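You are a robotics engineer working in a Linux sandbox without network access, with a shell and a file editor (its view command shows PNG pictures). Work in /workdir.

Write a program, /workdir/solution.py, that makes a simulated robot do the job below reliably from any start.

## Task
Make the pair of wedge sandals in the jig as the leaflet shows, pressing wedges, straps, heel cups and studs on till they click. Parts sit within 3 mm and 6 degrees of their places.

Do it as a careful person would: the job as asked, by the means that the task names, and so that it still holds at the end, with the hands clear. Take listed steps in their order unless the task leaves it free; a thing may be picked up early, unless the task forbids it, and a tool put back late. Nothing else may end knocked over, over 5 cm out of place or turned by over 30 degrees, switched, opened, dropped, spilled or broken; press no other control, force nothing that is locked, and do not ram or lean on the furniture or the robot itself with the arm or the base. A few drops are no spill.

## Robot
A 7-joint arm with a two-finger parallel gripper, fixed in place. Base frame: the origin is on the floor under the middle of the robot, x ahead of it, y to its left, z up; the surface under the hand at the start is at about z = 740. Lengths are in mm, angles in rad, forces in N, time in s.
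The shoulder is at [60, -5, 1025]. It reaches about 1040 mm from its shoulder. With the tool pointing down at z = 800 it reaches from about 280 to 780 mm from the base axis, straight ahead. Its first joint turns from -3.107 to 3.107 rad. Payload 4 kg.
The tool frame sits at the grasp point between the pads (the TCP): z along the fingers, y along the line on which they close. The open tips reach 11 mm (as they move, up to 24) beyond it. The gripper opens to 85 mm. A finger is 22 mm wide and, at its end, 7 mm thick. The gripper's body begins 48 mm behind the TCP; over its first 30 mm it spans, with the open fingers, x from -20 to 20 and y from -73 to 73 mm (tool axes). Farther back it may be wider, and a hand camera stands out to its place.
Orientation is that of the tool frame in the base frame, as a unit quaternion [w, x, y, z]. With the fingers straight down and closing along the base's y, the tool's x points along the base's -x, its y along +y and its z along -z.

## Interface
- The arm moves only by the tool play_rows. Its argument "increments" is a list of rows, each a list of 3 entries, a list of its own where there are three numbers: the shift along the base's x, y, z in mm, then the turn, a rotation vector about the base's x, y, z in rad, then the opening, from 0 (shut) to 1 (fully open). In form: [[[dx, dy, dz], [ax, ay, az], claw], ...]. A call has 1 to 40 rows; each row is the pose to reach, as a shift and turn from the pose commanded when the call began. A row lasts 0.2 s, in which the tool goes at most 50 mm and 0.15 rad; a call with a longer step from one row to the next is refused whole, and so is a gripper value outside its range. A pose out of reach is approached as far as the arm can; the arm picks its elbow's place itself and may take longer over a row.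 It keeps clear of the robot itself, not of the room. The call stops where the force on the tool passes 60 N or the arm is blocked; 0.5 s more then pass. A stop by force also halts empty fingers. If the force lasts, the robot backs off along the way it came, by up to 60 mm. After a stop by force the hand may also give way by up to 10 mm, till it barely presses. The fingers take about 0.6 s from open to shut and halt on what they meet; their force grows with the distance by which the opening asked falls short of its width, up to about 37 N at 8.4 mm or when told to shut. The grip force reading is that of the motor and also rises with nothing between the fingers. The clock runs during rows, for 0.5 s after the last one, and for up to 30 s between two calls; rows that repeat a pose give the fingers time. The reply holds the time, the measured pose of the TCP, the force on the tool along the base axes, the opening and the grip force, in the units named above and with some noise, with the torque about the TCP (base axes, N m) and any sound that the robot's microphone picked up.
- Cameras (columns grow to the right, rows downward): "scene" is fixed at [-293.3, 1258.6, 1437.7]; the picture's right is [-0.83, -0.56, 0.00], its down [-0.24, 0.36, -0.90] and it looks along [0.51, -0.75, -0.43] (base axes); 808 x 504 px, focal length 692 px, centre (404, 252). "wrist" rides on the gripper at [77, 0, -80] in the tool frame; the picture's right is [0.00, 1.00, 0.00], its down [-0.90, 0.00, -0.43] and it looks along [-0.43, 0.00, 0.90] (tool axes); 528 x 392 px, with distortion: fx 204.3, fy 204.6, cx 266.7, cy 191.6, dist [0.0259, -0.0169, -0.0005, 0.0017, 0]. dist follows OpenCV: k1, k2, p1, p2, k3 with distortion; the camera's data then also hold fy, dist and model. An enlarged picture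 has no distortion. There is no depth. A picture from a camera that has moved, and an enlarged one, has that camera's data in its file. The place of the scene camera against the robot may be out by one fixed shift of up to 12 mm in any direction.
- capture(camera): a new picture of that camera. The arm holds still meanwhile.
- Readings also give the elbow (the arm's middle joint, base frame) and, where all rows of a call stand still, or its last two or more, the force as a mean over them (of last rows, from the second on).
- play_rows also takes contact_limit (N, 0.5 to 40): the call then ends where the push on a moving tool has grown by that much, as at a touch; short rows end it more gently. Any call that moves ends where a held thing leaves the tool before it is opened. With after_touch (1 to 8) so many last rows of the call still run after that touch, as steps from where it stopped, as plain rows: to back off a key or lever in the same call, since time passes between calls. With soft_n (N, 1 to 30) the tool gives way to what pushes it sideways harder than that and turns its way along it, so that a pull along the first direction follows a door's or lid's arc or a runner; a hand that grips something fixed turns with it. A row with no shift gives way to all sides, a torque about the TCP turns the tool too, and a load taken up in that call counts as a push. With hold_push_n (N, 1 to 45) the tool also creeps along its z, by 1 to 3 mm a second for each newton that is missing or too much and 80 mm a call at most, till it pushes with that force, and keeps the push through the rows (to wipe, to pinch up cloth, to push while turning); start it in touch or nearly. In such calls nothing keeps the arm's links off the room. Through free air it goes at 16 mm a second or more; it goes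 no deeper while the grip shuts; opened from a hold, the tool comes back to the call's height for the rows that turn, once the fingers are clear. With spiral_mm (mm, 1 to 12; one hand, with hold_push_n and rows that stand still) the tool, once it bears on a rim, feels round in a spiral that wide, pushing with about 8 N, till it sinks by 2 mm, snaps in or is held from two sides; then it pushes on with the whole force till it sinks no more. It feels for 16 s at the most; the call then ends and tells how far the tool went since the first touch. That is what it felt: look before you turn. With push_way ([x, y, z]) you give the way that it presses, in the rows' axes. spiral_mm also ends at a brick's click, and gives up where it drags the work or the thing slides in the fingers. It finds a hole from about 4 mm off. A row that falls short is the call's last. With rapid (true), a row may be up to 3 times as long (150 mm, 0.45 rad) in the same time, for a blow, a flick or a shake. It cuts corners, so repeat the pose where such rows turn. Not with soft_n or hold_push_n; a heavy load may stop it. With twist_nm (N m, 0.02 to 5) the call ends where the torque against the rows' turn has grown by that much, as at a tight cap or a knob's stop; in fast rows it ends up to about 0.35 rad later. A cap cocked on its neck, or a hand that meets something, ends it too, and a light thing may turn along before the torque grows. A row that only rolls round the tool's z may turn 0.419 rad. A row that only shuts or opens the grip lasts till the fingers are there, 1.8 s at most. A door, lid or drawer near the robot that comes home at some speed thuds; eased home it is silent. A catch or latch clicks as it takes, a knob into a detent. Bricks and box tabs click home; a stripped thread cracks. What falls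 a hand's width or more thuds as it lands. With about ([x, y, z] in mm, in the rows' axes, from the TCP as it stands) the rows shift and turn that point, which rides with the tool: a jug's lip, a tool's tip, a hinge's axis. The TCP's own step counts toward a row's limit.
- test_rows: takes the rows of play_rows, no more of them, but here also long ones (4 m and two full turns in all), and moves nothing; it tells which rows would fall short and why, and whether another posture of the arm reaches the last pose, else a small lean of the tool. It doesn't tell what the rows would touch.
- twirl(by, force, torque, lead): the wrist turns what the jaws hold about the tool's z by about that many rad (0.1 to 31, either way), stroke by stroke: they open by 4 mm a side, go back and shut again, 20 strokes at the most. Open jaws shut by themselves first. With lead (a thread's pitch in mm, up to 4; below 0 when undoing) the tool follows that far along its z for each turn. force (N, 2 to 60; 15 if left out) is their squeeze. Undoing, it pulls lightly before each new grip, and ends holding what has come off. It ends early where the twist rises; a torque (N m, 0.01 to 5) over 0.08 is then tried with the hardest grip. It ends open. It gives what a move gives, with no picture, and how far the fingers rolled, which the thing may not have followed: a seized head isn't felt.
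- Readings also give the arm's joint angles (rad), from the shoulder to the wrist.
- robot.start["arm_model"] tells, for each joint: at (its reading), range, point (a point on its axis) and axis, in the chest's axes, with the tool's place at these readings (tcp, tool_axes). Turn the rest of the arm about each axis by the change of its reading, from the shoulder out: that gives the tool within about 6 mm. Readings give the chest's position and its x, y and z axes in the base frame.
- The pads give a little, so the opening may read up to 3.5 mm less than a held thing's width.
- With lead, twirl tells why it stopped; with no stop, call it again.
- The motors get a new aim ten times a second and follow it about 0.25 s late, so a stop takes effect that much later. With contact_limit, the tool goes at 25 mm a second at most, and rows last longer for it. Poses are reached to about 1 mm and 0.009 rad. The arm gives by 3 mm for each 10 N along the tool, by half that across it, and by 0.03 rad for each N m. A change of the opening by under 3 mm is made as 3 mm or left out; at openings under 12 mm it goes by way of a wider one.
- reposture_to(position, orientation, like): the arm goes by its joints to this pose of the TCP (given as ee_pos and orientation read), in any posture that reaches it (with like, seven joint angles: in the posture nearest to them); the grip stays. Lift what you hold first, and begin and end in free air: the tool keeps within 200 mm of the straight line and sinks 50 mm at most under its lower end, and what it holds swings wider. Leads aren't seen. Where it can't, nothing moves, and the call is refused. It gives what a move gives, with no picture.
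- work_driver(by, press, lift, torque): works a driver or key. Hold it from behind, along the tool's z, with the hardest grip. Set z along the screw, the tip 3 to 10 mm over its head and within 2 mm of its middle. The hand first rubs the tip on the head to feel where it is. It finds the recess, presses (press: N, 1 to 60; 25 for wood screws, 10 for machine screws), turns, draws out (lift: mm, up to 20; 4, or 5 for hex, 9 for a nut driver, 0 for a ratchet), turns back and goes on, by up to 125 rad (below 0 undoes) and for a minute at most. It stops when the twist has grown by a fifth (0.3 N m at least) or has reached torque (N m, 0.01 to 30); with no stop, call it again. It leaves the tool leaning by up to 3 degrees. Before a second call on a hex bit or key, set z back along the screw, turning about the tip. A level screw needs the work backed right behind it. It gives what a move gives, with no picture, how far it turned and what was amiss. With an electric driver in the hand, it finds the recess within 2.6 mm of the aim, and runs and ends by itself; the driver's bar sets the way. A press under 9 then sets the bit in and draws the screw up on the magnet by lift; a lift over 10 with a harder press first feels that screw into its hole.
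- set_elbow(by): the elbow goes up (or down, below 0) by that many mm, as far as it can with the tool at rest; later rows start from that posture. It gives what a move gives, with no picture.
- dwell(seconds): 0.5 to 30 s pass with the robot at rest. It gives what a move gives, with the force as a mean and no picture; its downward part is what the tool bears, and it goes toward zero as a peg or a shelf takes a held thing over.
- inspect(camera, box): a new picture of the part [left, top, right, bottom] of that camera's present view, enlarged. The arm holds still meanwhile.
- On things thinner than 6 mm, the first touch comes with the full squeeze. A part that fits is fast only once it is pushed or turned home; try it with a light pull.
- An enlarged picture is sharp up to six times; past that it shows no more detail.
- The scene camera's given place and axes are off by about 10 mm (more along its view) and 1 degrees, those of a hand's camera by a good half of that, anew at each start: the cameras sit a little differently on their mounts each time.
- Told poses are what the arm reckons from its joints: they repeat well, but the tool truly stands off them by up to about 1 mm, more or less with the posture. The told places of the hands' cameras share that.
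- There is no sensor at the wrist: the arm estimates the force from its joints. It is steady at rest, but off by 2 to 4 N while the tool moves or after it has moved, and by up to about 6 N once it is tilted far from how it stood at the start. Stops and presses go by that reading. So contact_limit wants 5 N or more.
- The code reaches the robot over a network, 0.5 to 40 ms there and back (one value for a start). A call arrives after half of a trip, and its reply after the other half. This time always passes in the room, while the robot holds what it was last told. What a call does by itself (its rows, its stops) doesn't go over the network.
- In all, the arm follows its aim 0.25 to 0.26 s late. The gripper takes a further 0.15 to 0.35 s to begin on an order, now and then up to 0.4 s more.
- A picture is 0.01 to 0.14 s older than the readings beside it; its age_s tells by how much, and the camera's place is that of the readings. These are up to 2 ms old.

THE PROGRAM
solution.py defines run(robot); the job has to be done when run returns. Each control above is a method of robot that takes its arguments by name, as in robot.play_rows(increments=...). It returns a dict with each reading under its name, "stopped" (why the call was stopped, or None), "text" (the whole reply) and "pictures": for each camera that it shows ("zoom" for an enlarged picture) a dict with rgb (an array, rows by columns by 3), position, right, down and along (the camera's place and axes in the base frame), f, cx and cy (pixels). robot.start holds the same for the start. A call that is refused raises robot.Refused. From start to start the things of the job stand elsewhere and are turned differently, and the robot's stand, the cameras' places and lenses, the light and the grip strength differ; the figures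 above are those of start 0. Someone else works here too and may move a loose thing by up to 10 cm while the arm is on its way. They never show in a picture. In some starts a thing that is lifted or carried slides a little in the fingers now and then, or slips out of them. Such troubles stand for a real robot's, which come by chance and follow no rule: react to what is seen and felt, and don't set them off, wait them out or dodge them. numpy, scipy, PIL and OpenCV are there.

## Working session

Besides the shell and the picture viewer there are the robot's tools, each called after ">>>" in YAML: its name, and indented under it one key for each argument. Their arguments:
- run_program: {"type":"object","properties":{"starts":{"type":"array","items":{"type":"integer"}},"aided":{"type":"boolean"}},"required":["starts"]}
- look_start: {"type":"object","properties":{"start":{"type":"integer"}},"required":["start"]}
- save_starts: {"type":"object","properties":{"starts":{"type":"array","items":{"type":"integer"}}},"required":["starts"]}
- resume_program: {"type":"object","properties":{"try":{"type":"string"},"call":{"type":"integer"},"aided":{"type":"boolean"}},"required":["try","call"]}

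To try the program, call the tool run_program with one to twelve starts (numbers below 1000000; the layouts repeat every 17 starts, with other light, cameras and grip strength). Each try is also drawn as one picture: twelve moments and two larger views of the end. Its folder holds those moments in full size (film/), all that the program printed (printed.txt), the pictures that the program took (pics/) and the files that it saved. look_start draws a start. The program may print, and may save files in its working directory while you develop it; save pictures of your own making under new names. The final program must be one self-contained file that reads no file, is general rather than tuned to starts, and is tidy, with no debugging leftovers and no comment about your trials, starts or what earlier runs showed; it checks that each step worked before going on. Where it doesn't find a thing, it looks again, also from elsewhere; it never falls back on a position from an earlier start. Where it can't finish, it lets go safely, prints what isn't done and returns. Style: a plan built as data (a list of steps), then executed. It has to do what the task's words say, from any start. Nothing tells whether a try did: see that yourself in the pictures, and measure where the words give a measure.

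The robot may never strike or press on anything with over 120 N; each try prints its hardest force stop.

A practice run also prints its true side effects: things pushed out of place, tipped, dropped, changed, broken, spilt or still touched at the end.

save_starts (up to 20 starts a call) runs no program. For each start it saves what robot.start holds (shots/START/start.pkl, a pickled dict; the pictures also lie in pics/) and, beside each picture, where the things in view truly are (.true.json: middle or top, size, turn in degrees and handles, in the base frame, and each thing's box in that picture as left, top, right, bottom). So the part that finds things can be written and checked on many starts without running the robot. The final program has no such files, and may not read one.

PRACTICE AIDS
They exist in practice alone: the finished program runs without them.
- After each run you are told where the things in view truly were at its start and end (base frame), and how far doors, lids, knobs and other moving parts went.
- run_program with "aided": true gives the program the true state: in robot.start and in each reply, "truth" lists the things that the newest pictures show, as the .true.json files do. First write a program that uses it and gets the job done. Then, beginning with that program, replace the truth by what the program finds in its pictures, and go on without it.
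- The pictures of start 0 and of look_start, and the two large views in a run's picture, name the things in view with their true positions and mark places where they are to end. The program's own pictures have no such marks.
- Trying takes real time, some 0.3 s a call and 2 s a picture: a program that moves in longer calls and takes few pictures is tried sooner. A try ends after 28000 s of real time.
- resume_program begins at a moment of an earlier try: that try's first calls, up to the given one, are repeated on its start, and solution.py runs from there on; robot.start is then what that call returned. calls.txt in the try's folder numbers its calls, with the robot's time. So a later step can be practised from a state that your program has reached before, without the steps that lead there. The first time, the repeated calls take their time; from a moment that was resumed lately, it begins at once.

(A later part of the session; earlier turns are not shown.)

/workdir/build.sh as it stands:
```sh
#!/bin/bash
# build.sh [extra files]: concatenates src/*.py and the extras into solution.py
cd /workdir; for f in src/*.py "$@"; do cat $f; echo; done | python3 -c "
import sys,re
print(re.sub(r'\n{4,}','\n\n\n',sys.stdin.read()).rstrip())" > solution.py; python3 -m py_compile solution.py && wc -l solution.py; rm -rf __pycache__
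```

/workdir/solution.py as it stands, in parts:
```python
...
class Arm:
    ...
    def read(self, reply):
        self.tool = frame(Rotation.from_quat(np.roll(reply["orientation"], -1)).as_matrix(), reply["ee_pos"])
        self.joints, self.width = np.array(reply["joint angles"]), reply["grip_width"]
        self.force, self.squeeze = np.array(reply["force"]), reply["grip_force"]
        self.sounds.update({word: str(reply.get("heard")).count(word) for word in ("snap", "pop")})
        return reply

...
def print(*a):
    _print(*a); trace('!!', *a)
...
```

```bash
cd /workdir; cat src/b_mesh.py src/d_vision.py; which black ruff flake8 pyflakes pylint 2>/dev/null; python3 -m pyflakes --version; awk 'length>110' src/*.py | wc -l; awk 'length>100' src/*.py | wc -l; awk 'length>120' src/*.py | wc -l
```

```text
# -------------------------------------------------------------------------------- meshes


def area_normal(ring):
    return unit(np.cross(ring, np.roll(ring, -1, 0)).sum(0))


def cap(ring):
    """Triangles that fill a nearly flat polygon, cut off ear by ear."""
    normal, left, triangles = area_normal(ring), np.array(ring), []
    while len(left) > 2:
        corners = np.stack([np.roll(left, 1, 0), left, np.roll(left, -1, 0)], 1)
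        inward = np.cross(normal, np.roll(corners, -1, 1) - corners)
        depth = inward @ left.T - (inward * corners).sum(2)[..., None]
        bulging = (inward[:, 0] * (corners[:, 2] - corners[:, 1])).sum(1) > 1e-9
        blocked = ~bulging | (depth > 1e-9).all(1).any(1)
        ear = np.argmin(np.linalg.norm(corners[:, 0] - corners[:, 2], axis=1) + 1e4 * blocked)
        triangles.append(corners[ear])
        left = np.delete(left, ear, 0)
    return np.array(triangles)


class Mesh:
    """Triangles, and edges as (start, end, normal of one face, normal of the other)."""

    def __init__(self, triangles, edges):
        self.triangles, self.edges = triangles, edges

    def __add__(self, other):
        return Mesh(np.vstack([self.triangles, other.triangles]),
                    np.vstack([self.edges, other.edges]))

    def moved(self, pose):
        """The mesh under any affine map, mirrors and shears included."""
        triangles = apply(pose, self.triangles)
        normals = unit(self.edges[:, 2:] @ np.linalg.inv(pose[:3, :3]))
        return Mesh(triangles if np.linalg.det(pose) > 0 else triangles[:, ::-1],
                    np.concatenate([apply(pose, self.edges[:, :2]), normals], 1))

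    def without_edges(self):
        return Mesh(self.triangles, self.edges[:0])


def joined(meshes):
    return sum(meshes[1:], meshes[0])


def loft(rings):
    """The solid through closed rings of equally many points."""
    rings = np.array(rings, float)
    if area_normal(rings[0]) @ (rings[1] - rings[0]).mean(0) < 0:
        rings = rings[:, ::-1]
    ahead = np.roll(rings, -1, 1)
    a, b, c, d = rings[:-1], ahead[:-1], ahead[1:], rings[1:]
    sides = unit(np.cross(c - a, d - b))
    ends = np.array([-area_normal(rings[0]), area_normal(rings[-1])])[:, None] + 0 * sides[:1]
    bands = np.concatenate([ends[:1], sides, ends[1:]])
    around = np.stack([rings, ahead, bands[:-1], bands[1:]], 2)
    along = np.stack([a, d, np.roll(sides, 1, 1), sides], 2)
    walls = np.stack([np.stack([a, b, c], 2), np.stack([a, c, d], 2)]).reshape(-1, 3, 3)
    return Mesh(np.vstack([walls, cap(rings[0][::-1]), cap(rings[-1])]),
                np.vstack([around.reshape(-1, 4, 3), along.reshape(-1, 4, 3)]))


def level(outline, z):
    return np.c_[outline, np.zeros(len(outline)) + z]


def inset(outline, by):
    """A counter-clockwise outline with its corners drawn in."""
    along = unit(np.roll(outline, -1, 0) - outline)
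    after = np.c_[-along[:, 1], along[:, 0]]
    before = np.roll(after, 1, 0)
    mitre = (before + after) / np.maximum(1 + (before * after).sum(1), 0.5)[:, None]
    return outline + mitre * np.reshape(by, (-1, 1))


def prism(outline, bottom, top, bevel=0.0):
    rings = [level(outline, bottom), level(outline, top - bevel)]
    return loft(rings + ([level(inset(outline, bevel), top)] if np.any(bevel) else []))


def circle(radius, sides=20):
    angle = np.arange(sides) * 2 * np.pi / sides
    return np.c_[np.cos(angle), np.sin(angle)] * radius


def rectangle(x0, x1, y0, y1):
    return np.array([[x0, y0], [x1, y0], [x1, y1], [x0, y1]], float)


def lathe(profile, sides=20):
    return loft([level(circle(radius, sides), z) for radius, z in profile])


def marking(outline, z):
    """A closed line on a level face: a print, or the rim of a hole."""
    ring = level(outline, z)
    up = np.tile(UP, (len(ring), 1))
    return Mesh(np.zeros((0, 3, 3)), np.stack([ring, np.roll(ring, -1, 0), up, 0 * up], 1))


def arch(span, height, rise, width, thickness, bevel):
    """A band that stands on two legs at z = 0, spans x and is wide along y."""
    angle = np.linspace(0, np.pi, 21)
    a, b = (span - thickness) / 2, rise - thickness / 2
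    path = np.c_[a * np.cos(angle), 0 * angle, height - rise + b * np.sin(angle)]
    outward = unit(np.c_[b * np.cos(angle), 0 * angle, a * np.sin(angle)])
    path = np.vstack([[a, 0, 0], path, [-a, 0, 0]])
    outward = np.vstack([outward[0], outward, outward[-1]])
    t, w = thickness / 2, width / 2
    half = np.array([[t, bevel - w], [t, w - bevel], [t - bevel, w], [bevel - t, w]])
    section = np.vstack([half, -half]) if bevel else rectangle(-t, t, -w, w)
    return loft(path[:, None] + outward[:, None] * section[:, :1] + section[:, 1:] * [0, 1, 0])



# -------------------------------------------------------------------------------- vision

CONTRASTS = np.array([[1 / 3, 0.9, 0], [1 / 3, -0.9, -0.9], [1 / 3, 0, 0.9]], np.float32) / 120
TINTS = np.array([[1, -0.5, 1 / 3], [0, 1, 1 / 3], [-1, -0.5, 1 / 3]], np.float32)
COLOURS = {  # ranges of warmth, greenness and brightness, as logs against the blue table
    "table": ((-0.12, 0.14), (-0.06, 0.05), (-0.9, 0.45)),
    "black": ((0.3, 0.55), (-0.07, 0.04), (-1.3, -0.35)),
    "pale": ((0.3, 0.61), (-0.05, 0.07), (-0.45, 1.2)),
    "wood": ((0.76, 1.12), (-0.02, 0.1), (-0.8, 0.7)),
    "brown": ((0.94, 1.8), (-0.09, 0.06), (-1.3, 0.12)),
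    "red": ((0.75, 2.2), (-1.1, -0.27), (-1.6, 0.1)),
    "pink": ((0.6, 1.0), (-0.42, -0.17), (-0.5, 0.7)),
    "brass": ((0.6, 2.0), (0.13, 0.4), (-1.2, 0.9)),
}
LIT_FACES = np.array([  # the tints of table, white, cream, wood, brown, red, pink and brass in full light
    (0, 0, 0), (0.46, 0.01, 0.7), (0.59, 0.03, 0.55), (0.83, 0.05, 0.4), (1.1, 0, 0.05),
    (1.25, -0.48, -0.2), (0.73, -0.25, 0.41), (1.3, 0.24, 0.2)])
TELLING_COLOURS = "pink", "brass"  # only one sort of part has each
SURE, LIKELY, POOR, FILLED = 0.7, 0.5, 0.35, 0.52
COLOUR_BLUR = np.array([0.1, 0.04, 0.2], np.float32)
FREE = np.array([8, 8, 8, 0.3, 0.3, 0.3])
LEVEL = np.array([3, 3, 2, 0.004, 0.004, 0.03])
FLAT = np.array([8, 8, 0.3, 0.003, 0.003, 0.3])


def table_tint(rgb):
    """The tint of the table, which is the bluest large thing in sight."""
    rgb = cv2.blur(rgb, (5, 5))
    tint = np.log(rgb[rgb[..., 0] < 240] + 6.0) @ TINTS
    tint = tint[tint[:, 2] > np.median(tint[:, 2]) - 0.3]
    return np.median(tint[tint[:, 0] < np.percentile(tint[:, 0], 12)], 0)


def tints(rgb, blue):
    """The tint of each pixel. Overexposed channels are filled in from the likeliest lit face."""
    logs, burnt = np.log(rgb + 6), (rgb > 249).any(2)
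    seen, lost = logs[burnt][:, None], rgb[burnt][:, None] > 249
    faces = (LIT_FACES + blue) @ np.linalg.inv(TINTS)
    excess = seen - faces
    light = np.maximum((excess * ~lost).sum(2) / ((~lost).sum(2) + 0.2),
                       np.where(lost, excess, -np.inf).max(2))
    best = np.argmin((~lost * (excess - light[..., None]) ** 2).sum(2) + 0.2 * light ** 2, 1)
    filled = faces[best] + light[np.arange(len(best)), best, None]
    logs[burnt] = np.where(lost[:, 0], filled, seen[:, 0])
    return logs @ TINTS


def paint(shape, triangles):
    """The mask of those triangles, given in pixels, that face the viewer."""
    mask = np.zeros(shape, np.uint8)
    a, b = triangles[:, 1] - triangles[:, 0], triangles[:, 2] - triangles[:, 0]
    facing = triangles[a[:, 0] * b[:, 1] < a[:, 1] * b[:, 0]]
    for triangle in np.round(facing * 8).astype(np.int32):
        cv2.fillConvexPoly(mask, triangle, 1, cv2.LINE_8, 3)
    return mask


def grown(mask, by):
    size = 2 * int(round(by)) + 1
    return cv2.dilate(mask, cv2.getStructuringElement(cv2.MORPH_ELLIPSE, (size, size)))


def hidden(points, triangles):
    """Which points lie behind any of the triangles, all in the camera's frame."""
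    rays = (points[:, :2] / points[:, 2:]).astype(np.float32)
    triangles = triangles[triangles[..., 2].min(1) > 10]
    flat = (triangles[..., :2] / triangles[..., 2:]).astype(np.float32)
    low, high = flat.min(1), flat.max(1)
    keep = (low < rays.max(0)).all(1) & (high > rays.min(0)).all(1)
    keep[keep] = np.linalg.det(triangles[keep]) < -1e-3
    triangles, low, high = triangles[keep], low[keep], high[keep]
    u, v = rays[:, :1], rays[:, 1:]
    i, k = np.nonzero((u > low[:, 0]) & (u < high[:, 0]) & (v > low[:, 1]) & (v < high[:, 1]))
    shares = np.einsum("ni,nij->nj", points[i], np.linalg.inv(triangles)[k])
    behind = np.zeros(len(points), bool)
    behind[i[(shares >= 0).all(1) & (shares.sum(1) > 1.0003)]] = True
    return behind


class Thing:
    """Something at a pose. support: the share of its edges that a picture bore out."""

    def __init__(self, kind, pose, support=1.0, seen=1.0, information=None):
        self.kind, self.pose = kind, pose
        self.support, self.seen, self.information = support, seen, information

    @property
    def centre(self):
        return apply(self.pose, self.kind.centre)

    @property
    def triangles(self):
        return apply(self.pose, self.kind.mesh.triangles)

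    @property
    def credible(self):
        return self.support > (POOR if self.kind.colour in TELLING_COLOURS else LIKELY)


def best_first(things):
    return sorted(things, key=lambda thing: -thing.support)


class View:
    """A picture without distortion, its camera's pose and the fingers in front of it."""

    def __init__(self, picture, pose, fingers, blue):
        self.pose, self.fingers, self.f = pose, fingers, picture["f"]
        self.middle = np.array([picture["cx"], picture["cy"]]) - 0.5
        rgb = cv2.GaussianBlur(picture["rgb"].astype(np.float32), (0, 0), 0.7)
        self.shape, self.contrast = rgb.shape[:2], rgb @ CONTRASTS
        tint = tints(rgb, blue)
        self.open = grown(self.silhouette(fingers), self.f / 60) == 0
        table = (abs(tint - blue) < [0.12, 0.06, 0.8]).all(2) & self.open
        self.blue = np.median(tint[table], 0) if table.mean() > 0.04 else blue
        self.tint, self.likenesses = tint - self.blue, {}

    def pixels(self, points):
        local = apply(inverse(self.pose), points)
        return local[..., :2] / np.maximum(local[..., 2:], 1) * self.f + self.middle

    def inside(self, pixels, margin=3):
        return ((pixels > margin) & (pixels < np.array(self.shape[::-1]) - 1 - margin)).all(-1)

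    def on_level(self, pixels, z):
        rays = level((pixels - self.middle) / self.f, 1) @ self.pose[:3, :3].T
        return self.pose[:3, 3] + rays * (z - self.pose[2, 3]) / np.minimum(rays[:, 2:], -0.1)

    def grain(self, point):
        """The size of a pixel at this point."""
        return max(apply(inverse(self.pose), point)[2], 30) / self.f

    def area(self, pixels, z):
        return len(pixels) and len(pixels) * self.grain(self.on_level(pixels, z).mean(0)) ** 2

    def silhouette(self, triangles):
        ahead = apply(inverse(self.pose), triangles)[..., 2].min(1) > 10
        return paint(self.shape, self.pixels(triangles[ahead]))

    def likeness(self, colour):
        if colour not in self.likenesses:
            low, high = np.array(COLOURS[colour], np.float32).T
            excess = (self.tint - np.clip(self.tint, low, high)) / COLOUR_BLUR
            self.likenesses[colour] = np.exp(-(excess ** 2).sum(2)).astype(np.float32)
        return self.likenesses[colour]

    def table_top(self):
        """The mask of the table with all that is on it."""
        table = cv2.erode((self.likeness("table") > 0.7).astype(np.uint8), np.ones((5, 5)))
        if table.any():
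            cv2.fillConvexPoly(table, cv2.convexHull(cv2.findNonZero(table)), 1)
        return self.open & (table > 0)

    def edges(self, kind, pose, screens):
        """Points along the edges that should show, with their directions, in the thing's frame.

        Also tells for each which way is outward, if it is on the outline, and what share
        of the edges is neither out of the picture nor behind the screens.
        """
        eye = apply(inverse(pose), self.pose[:3, 3])
        start, end, one, other = kind.mesh.edges.transpose(1, 0, 2)
        front, front_too = [(normal * (eye - start)).sum(1) > 0 for normal in (one, other)]
        crease = ((one * other).sum(1) < 0.35) | (abs((one - other) @ pose[2, :3]) > 0.5)
        shown = np.flatnonzero((front != front_too) | (front & crease))
        length = np.linalg.norm(np.cross((end - start)[shown], unit(eye - start[shown])), axis=1)
        run = np.cumsum(length)
        spacing = max(3 * self.grain(apply(pose, kind.centre)), run[-1] / 700)
        at = np.arange(spacing / 2, run[-1], spacing)
        k = np.searchsorted(run, at)
        i = shown[k]
        points = end[i] + (start - end)[i] * ((run[k] - at) / length[k])[:, None]
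        outward = (one + other)[i] * ((front != front_too) & other.any(1))[i, None]
        local = inverse(self.pose) @ pose
        own = ~hidden(apply(local, points), apply(local, kind.mesh.triangles))
        covered = hidden(apply(local, points), apply(inverse(self.pose), np.vstack([self.fingers, *screens])))
        keep = own & ~covered & self.inside(self.pixels(apply(pose, points)))
        return points[keep], unit(end - start)[i][keep], outward[keep], keep.sum() / max(own.sum(), 1)

    def nearest_edges(self, pixels, across, reach):
        """How far along `across` each pixel is from an edge in the picture, and how sure that is."""
        steps = np.arange(-np.ceil(reach) - 1.5, np.ceil(reach) + 1.6, 0.5)
        sideways = np.array([-1.3, 0, 1.3])[:, None, None, None] * (across[:, ::-1] * [1, -1])[:, None]
        grid = (pixels[:, None] + across[:, None] * steps[:, None] + sideways).astype(np.float32)
        left, centre, right = [cv2.remap(self.contrast, lane, None, cv2.INTER_LINEAR,
                                         borderMode=cv2.BORDER_REPLICATE) for lane in grid]
        profile = (left + centre + right) / 3
        slope = np.linalg.norm(profile[:, 2:] - profile[:, :-2], axis=2)
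        peaks = (slope[:, 1:-1] >= slope[:, 2:]) & (slope[:, 1:-1] > slope[:, :-2])
        best = np.argmax(peaks * np.sqrt(slope[:, 1:-1]) * np.exp(-(steps[2:-2] / reach) ** 2), 1)
        row = np.arange(len(best))
        before, peak, after = (slope[row, best + k] for k in range(3))
        offset = steps[best + 2] + 0.25 * (before - after) / np.minimum(before - 2 * peak + after, -1e-6)
        askew = np.linalg.norm((left - right)[row, best + 2], axis=1) / 2.6
        return offset, peaks[row, best] * np.clip((peak - 1.2 * askew - 0.008) / 0.025, 0, 1)

    def fit(self, kind, guess, spread, reach, screens=()):
        """The thing as the edges show it, at most about `reach` mm from the guess.

        spread: how far it may be shifted along and turned about the base's axes.
        """
        pose, moved, camera = guess, np.zeros(7), self.pose
        grain = self.grain(apply(guess, kind.centre))
        prior = np.diag(1 / np.r_[spread, 0.25 * grain] ** 2)
        finest = max(0.4, 1.5 * grain)
        for step, span in enumerate([*np.geomspace(max(reach, finest), finest, 6), finest]):
            if step % 3 == 0:
                points, directions, outward, seen = self.edges(kind, pose, screens)
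                if len(points) < 8:
                    return Thing(kind, guess, 0, seen)
            world = apply(pose, points)
            pixels = self.pixels(world)
            along = unit(self.pixels(apply(pose, points + 0.1 * directions)) - pixels)
            across = along[:, ::-1] * [1, -1]
            offset, sure = self.nearest_edges(pixels, across, max(span / grain, 2))
            found = (pixels + across * offset[:, None] - self.middle) / self.f
            planes = unit(np.c_[across, -(across * found).sum(1)]) @ camera[:3, :3].T
            centre = apply(pose, kind.centre)
            swelling = np.sign((planes * (outward @ pose[:3, :3].T)).sum(1))
            error = ((world - camera[:3, 3]) * planes).sum(1) + swelling * moved[6]
            jacobian = np.c_[planes, np.cross(world - centre, planes), swelling]
            scale = 0.45 * span
            weight = sure / (1 + (error / scale) ** 2) ** 2 / (2 * scale) ** 2
            information = jacobian.T @ (jacobian * weight[:, None]) + prior
            change = -np.linalg.solve(information, jacobian.T @ (weight * error) + prior @ moved)
            moved += change
            pose = shift(*centre) @ nudge(change[:6]) @ shift(*-centre) @ pose
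        support = np.mean(sure * np.exp(-(error / (0.6 * finest)) ** 2))
        return Thing(kind, pose, support, seen, np.linalg.inv(np.linalg.inv(information)[:6, :6]))

    def refine(self, kind, guess, spread, reach, screens=()):
        """Fits again and again, each time with less reach."""
        thing = self.fit(kind, guess, spread, reach, screens)
        return self.refine(kind, thing.pose, spread, reach / 2.2, screens) if reach > 2.9 else thing

    def follow(self, kind, guess, others, screens=()):
        """Fits a thing near the guess or, where that is clearly better, near one of the other poses."""
        near = self.refine(kind, guess, FREE, 4, screens)
        if near.support >= SURE:
            return near
        rough = best_first(self.fit(kind, pose, FREE, 6, screens) for pose in others)
        far = max((self.refine(kind, thing.pose, FREE, 3, screens) for thing in rough[:4]),
                  key=lambda thing: thing.support * thing.seen ** 0.2)
        return far if far.support > near.support + 0.06 else near

    def stitching(self, pose):
        """How clearly the light stitches of a heel cup at this pose show on its back."""
        rows = self.pixels(apply(pose, STITCHES + np.linspace(-3, 3, 13)[:, None, None] * UP))
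        light = cv2.remap(self.contrast, rows.astype(np.float32), None, cv2.INTER_LINEAR)[..., 0].mean(1)
        return (light[3:-3] / np.maximum(light[:-6], light[6:]).clip(0.01)).max()

    def filling(self, thing, screens=(), likeness=None):
        """What share of the thing's visible area has its colour, or some other likeness."""
        local, kind = inverse(self.pose), thing.kind
        points = apply(thing.pose, kind.points[::1 + len(kind.points) // 3000])
        points = points[spaced(self.pixels(points), kind.radius / 12 / self.grain(thing.centre))]
        covered = hidden(apply(local, points), apply(local, np.vstack([self.fingers, *screens])))
        pixels = self.pixels(points)
        u, v = np.round(pixels[self.inside(pixels, 0) & ~covered]).astype(int).T
        likeness = self.likeness(kind.colour) if likeness is None else likeness
        return grown(likeness, 1)[v, u].mean() if len(u) else 0.0

    def guesses(self, kind, evidence, spot, reach, tilts=()):
        """Poses of rest near the spot, best first, by how well the silhouette covers the evidence."""
        cell, eye = max(0.8, kind.radius / 32), self.pose[:3, 3]

        def shadow(points):
            return (eye + (points - eye) * (eye[2] - spot[2]) / np.maximum(eye[2] - points[..., 2:], 40))[..., :2]

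        found = []
        for down in [*kind.downs, *tilts]:
            poses = [kind.standing(rest, spot) for rest in kind.facings(down, 0.17 / (1 + (kind.radius > 80)))]
            centre = apply(poses[0], kind.centre)
            shapes = (shadow(np.array([apply(pose, kind.mesh.triangles) for pose in poses])) - shadow(centre)) / cell
            half, slack = int(min(abs(shapes).max(), 90)) + 4, int(reach / cell) + 1
            steps = np.arange(-half - slack, half + slack + 1) * cell
            grid = np.dstack([*np.meshgrid(steps, -steps) + shadow(centre)[:, None, None], 0 * steps + 0 * steps[:, None] + spot[2]])
            patch = cv2.remap(evidence, self.pixels(grid).astype(np.float32), None, cv2.INTER_LINEAR)
            for pose, shape in zip(poses, shapes):
                body = paint((2 * half + 1,) * 2, shape * [1, -1] + half)
                ring = grown(body, 3) - body
                kernel = (0.65 * body / body.sum() - 0.35 * ring / ring.sum()).astype(np.float32)
                _, score, _, (u, v) = cv2.minMaxLoc(cv2.matchTemplate(patch, kernel, cv2.TM_CCORR))
                by = np.array([u - slack, slack - v]) * cell * (eye[2] - centre[2]) / (eye[2] - spot[2])
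                found.append((score, shift(*by) @ pose))
        return sorted(found, key=lambda item: -item[0])

    def search(self, kind, guesses, spread):
        """The best fit of a large thing to some rough guesses, if one is good."""
        fits = [self.refine(kind, pose, 2 * spread, 28) for _, pose in distinct(kind, guesses)]
        return next((t for t in best_first(fits) if t.support > LIKELY and t.seen > 0.4), None)
35
144
2
python3.13: No module named pyflakes
```

```bash
cd /workdir; awk 'length>110{print FILENAME":"FNR": "$0}' src/*.py; ./build.sh; cat > dev/unused.py <<'EOF'
import ast,collections,re
s=open('/workdir/solution.py').read(); t=ast.parse(s)
loads=collections.Counter(n.id for n in ast.walk(t) if isinstance(n,ast.Name) and isinstance(n.ctx,ast.Load))+collections.Counter(n.attr for n in ast.walk(t) if isinstance(n,ast.Attribute) and isinstance(n.ctx,ast.Load))
for n in ast.walk(t):
    if isinstance(n,(ast.FunctionDef,ast.ClassDef)) and not loads[n.name]: print('def',n.name)
    if isinstance(n,ast.Name) and isinstance(n.ctx,ast.Store) and not loads[n.id] and n.id!='_': print('name',n.id,n.lineno)
    if isinstance(n,ast.Attribute) and isinstance(n.ctx,ast.Store) and not loads[n.attr]: print('attr',n.attr,n.lineno)
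    if isinstance(n,(ast.Import,ast.ImportFrom)):
        for a in n.names:
            if not loads[a.asname or a.name]: print('import',a.name)
    if isinstance(n,ast.FunctionDef):
        L={m.id for m in ast.walk(n) if isinstance(m,ast.Name) and isinstance(m.ctx,ast.Load)}
        for v in {m.id for m in ast.walk(n) if isinstance(m,ast.Name) and isinstance(m.ctx,ast.Store)}|{a.arg for a in n.args.args}:
            if v not in L and v not in ('_','self'): print('local',n.name,v)
EOF
python3 dev/unused.py
```

```text
src/c_parts.py:207:         return [turn(z=yaw) @ align(down, -UP) for yaw in np.linspace(0, whole, int(np.ceil(whole / step)), False)]
src/c_parts.py:216:         downs = np.vstack([apply(pose @ s, [*self.downs, *self.falls]) - pose[:3, 3] for s in self.symmetries])
src/d_vision.py:268:             return (eye + (points - eye) * (eye[2] - spot[2]) / np.maximum(eye[2] - points[..., 2:], 40))[..., :2]
src/d_vision.py:272:             poses = [kind.standing(rest, spot) for rest in kind.facings(down, 0.17 / (1 + (kind.radius > 80)))]
src/d_vision.py:274:             shapes = (shadow(np.array([apply(pose, kind.mesh.triangles) for pose in poses])) - shadow(centre)) / cell
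src/d_vision.py:277:             grid = np.dstack([*np.meshgrid(steps, -steps) + shadow(centre)[:, None, None], 0 * steps + 0 * steps[:, None] + spot[2]])
src/e_scene.py:68:         below = [t for t in self.loose + self.fixed if t.kind.solid and t.kind is not kind and t.kind not in FURNITURE]
src/e_scene.py:89:         ring = np.vstack([level(circle(r, 40), terrain.floor + 0.5) for r in np.arange(0, kind.radius + 120, 15)])
src/e_scene.py:92:             places = apply(terrain.jig, [(side * x, y, 0) for x in range(210, 520, 20) for y in range(-60, 81, 20)])
src/e_scene.py:141:                        for score, pose in view.guesses(kind, evidence, apply(jig, [x, 430, -JIG_THICKNESS]), 130)
src/e_scene.py:221:             ranked = view.guesses(kind, evidence, spot, max(0.5 * kind.radius, (extent - kind.radius) / 2), tilts)
src/e_scene.py:261:             if view.area(pixels, self.floor) < 0.15 * kind.area or self.best_of(t for t in things if t.support > SURE):
src/e_scene.py:290:     return min(np.linalg.norm(apply(a @ s, corners) - apply(b, corners), axis=1).max() for s in kind.symmetries)
src/e_scene.py:297:         if len(chosen) < count and all(mismatch(kind, pose, other) > 0.25 * kind.radius for _, other in chosen):
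src/f_arm.py:69:     return ((q > [-2.6, -0.1, -1, 0.25, -1.9, 0.22, -2.7]) & (q < [2.6, 2.1, 1, 2.47, 1.9, 1.92, 2.7])).all(-1)
src/f_arm.py:78:     apart = [max(distance / length, angle / ROW_TURN, 1e-6) for distance, angle in map(difference, path, path[1:])]
src/f_arm.py:121:             rows = [[(pose[:3, 3] - self.aim[:3, 3]).tolist(), rotation_vector(pose @ inverse(self.aim)).tolist(),
src/f_arm.py:186:         swing = np.array([tool_pose(q) for q in np.linspace(start, end, 3 + int(abs(end - start).max() / 0.04))])
src/f_arm.py:206:         """Rises clear of the terrain, crosses it and comes down on the goal; gently with a part in the hand."""
src/f_arm.py:233:             pixels = local[:, :2] / np.maximum(local[:, 2:], 10) * self.lens["f"] + [self.lens["cx"], self.lens["cy"]]
src/f_arm.py:240:         view = View(reply["pictures"]["zoom"], camera, apply(self.tool, np.vstack([hand, PALM.triangles])), self.blue)
src/g_planner.py:55:             closing = ways[np.argmin(np.ptp(held @ ways.T, axis=0) + 6 * abs(SWIVELS))] if np.ptp(across) < 8 else y
src/g_planner.py:67:         return itself.clearance(apply(DOWN, np.vstack([fingers(FINGER_POINTS, grasp.opening), BODY_POINTS])), 1) > 0
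src/g_planner.py:70:     return narrow + [grasp._replace(run_up=35.0, price=grasp.price + 4) for grasp in grasps if slides_on(grasp)]
src/g_planner.py:79:     itself, starts = Terrain([Thing(kind, poses[0])], terrain.floor), poses[0] @ [grasp.start for grasp in grasps]
src/g_planner.py:80:     fine = (itself.clearance(placed(starts, opened), 1) > 0) & (itself.clearance(placed(starts, BODY_POINTS), 1) > 4)
src/g_planner.py:89:                      + 1.0 * (terrain.clearance(body, 22) < 15) + 2 * np.arccos(-tool[:, 2, 2].clip(-1, 1)) ** 2
src/g_planner.py:91:             row[chosen] = np.where((terrain.clearance(tips, 1) > 0) & (terrain.clearance(body, 8) > 5), price, np.inf)
src/g_planner.py:133:         allowed = np.array([grasp.to_seat for grasp in grasps]) & (lean < self.kind.seat_lean + 0.1 * (slack > 0))
src/h_job.py:16:     return [(x, y) for x in np.linspace(-560, 560, int(2200 / distance)) for y in np.linspace(-20, 330, int(1000 / distance))]
src/h_job.py:186:             moves = {t: route.from_pose(t.pose, scene.level(t.kind, t.pose), scene.terrain(t), arm.tool, self.spurned)
src/h_job.py:188:             thing = min(moves, key=lambda t: moves[t].price - 4 * t.support - 40 * scene.on_jig(t) * t.support)
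src/h_job.py:314:         """Lets the part down into its seat, feeling for the way in where it catches. Tells whether it let go."""
src/h_job.py:339:         goals = [seat @ symmetry @ shift(*press.point) @ turn(z=quarter) @ DOWN @ shift(z=-fingertip(press.opening))
src/h_job.py:435:             arm.visit(first_reachable([arm.viewpoint(centre, 130 + step.kind.radius, lean) for lean in (0, 0.2, -0.2)]),
2120 solution.py
def __init__
def __add__
def __init__
def __init__
def __init__
def __init__
def __init__
def __init__
def __init__
def __init__
```

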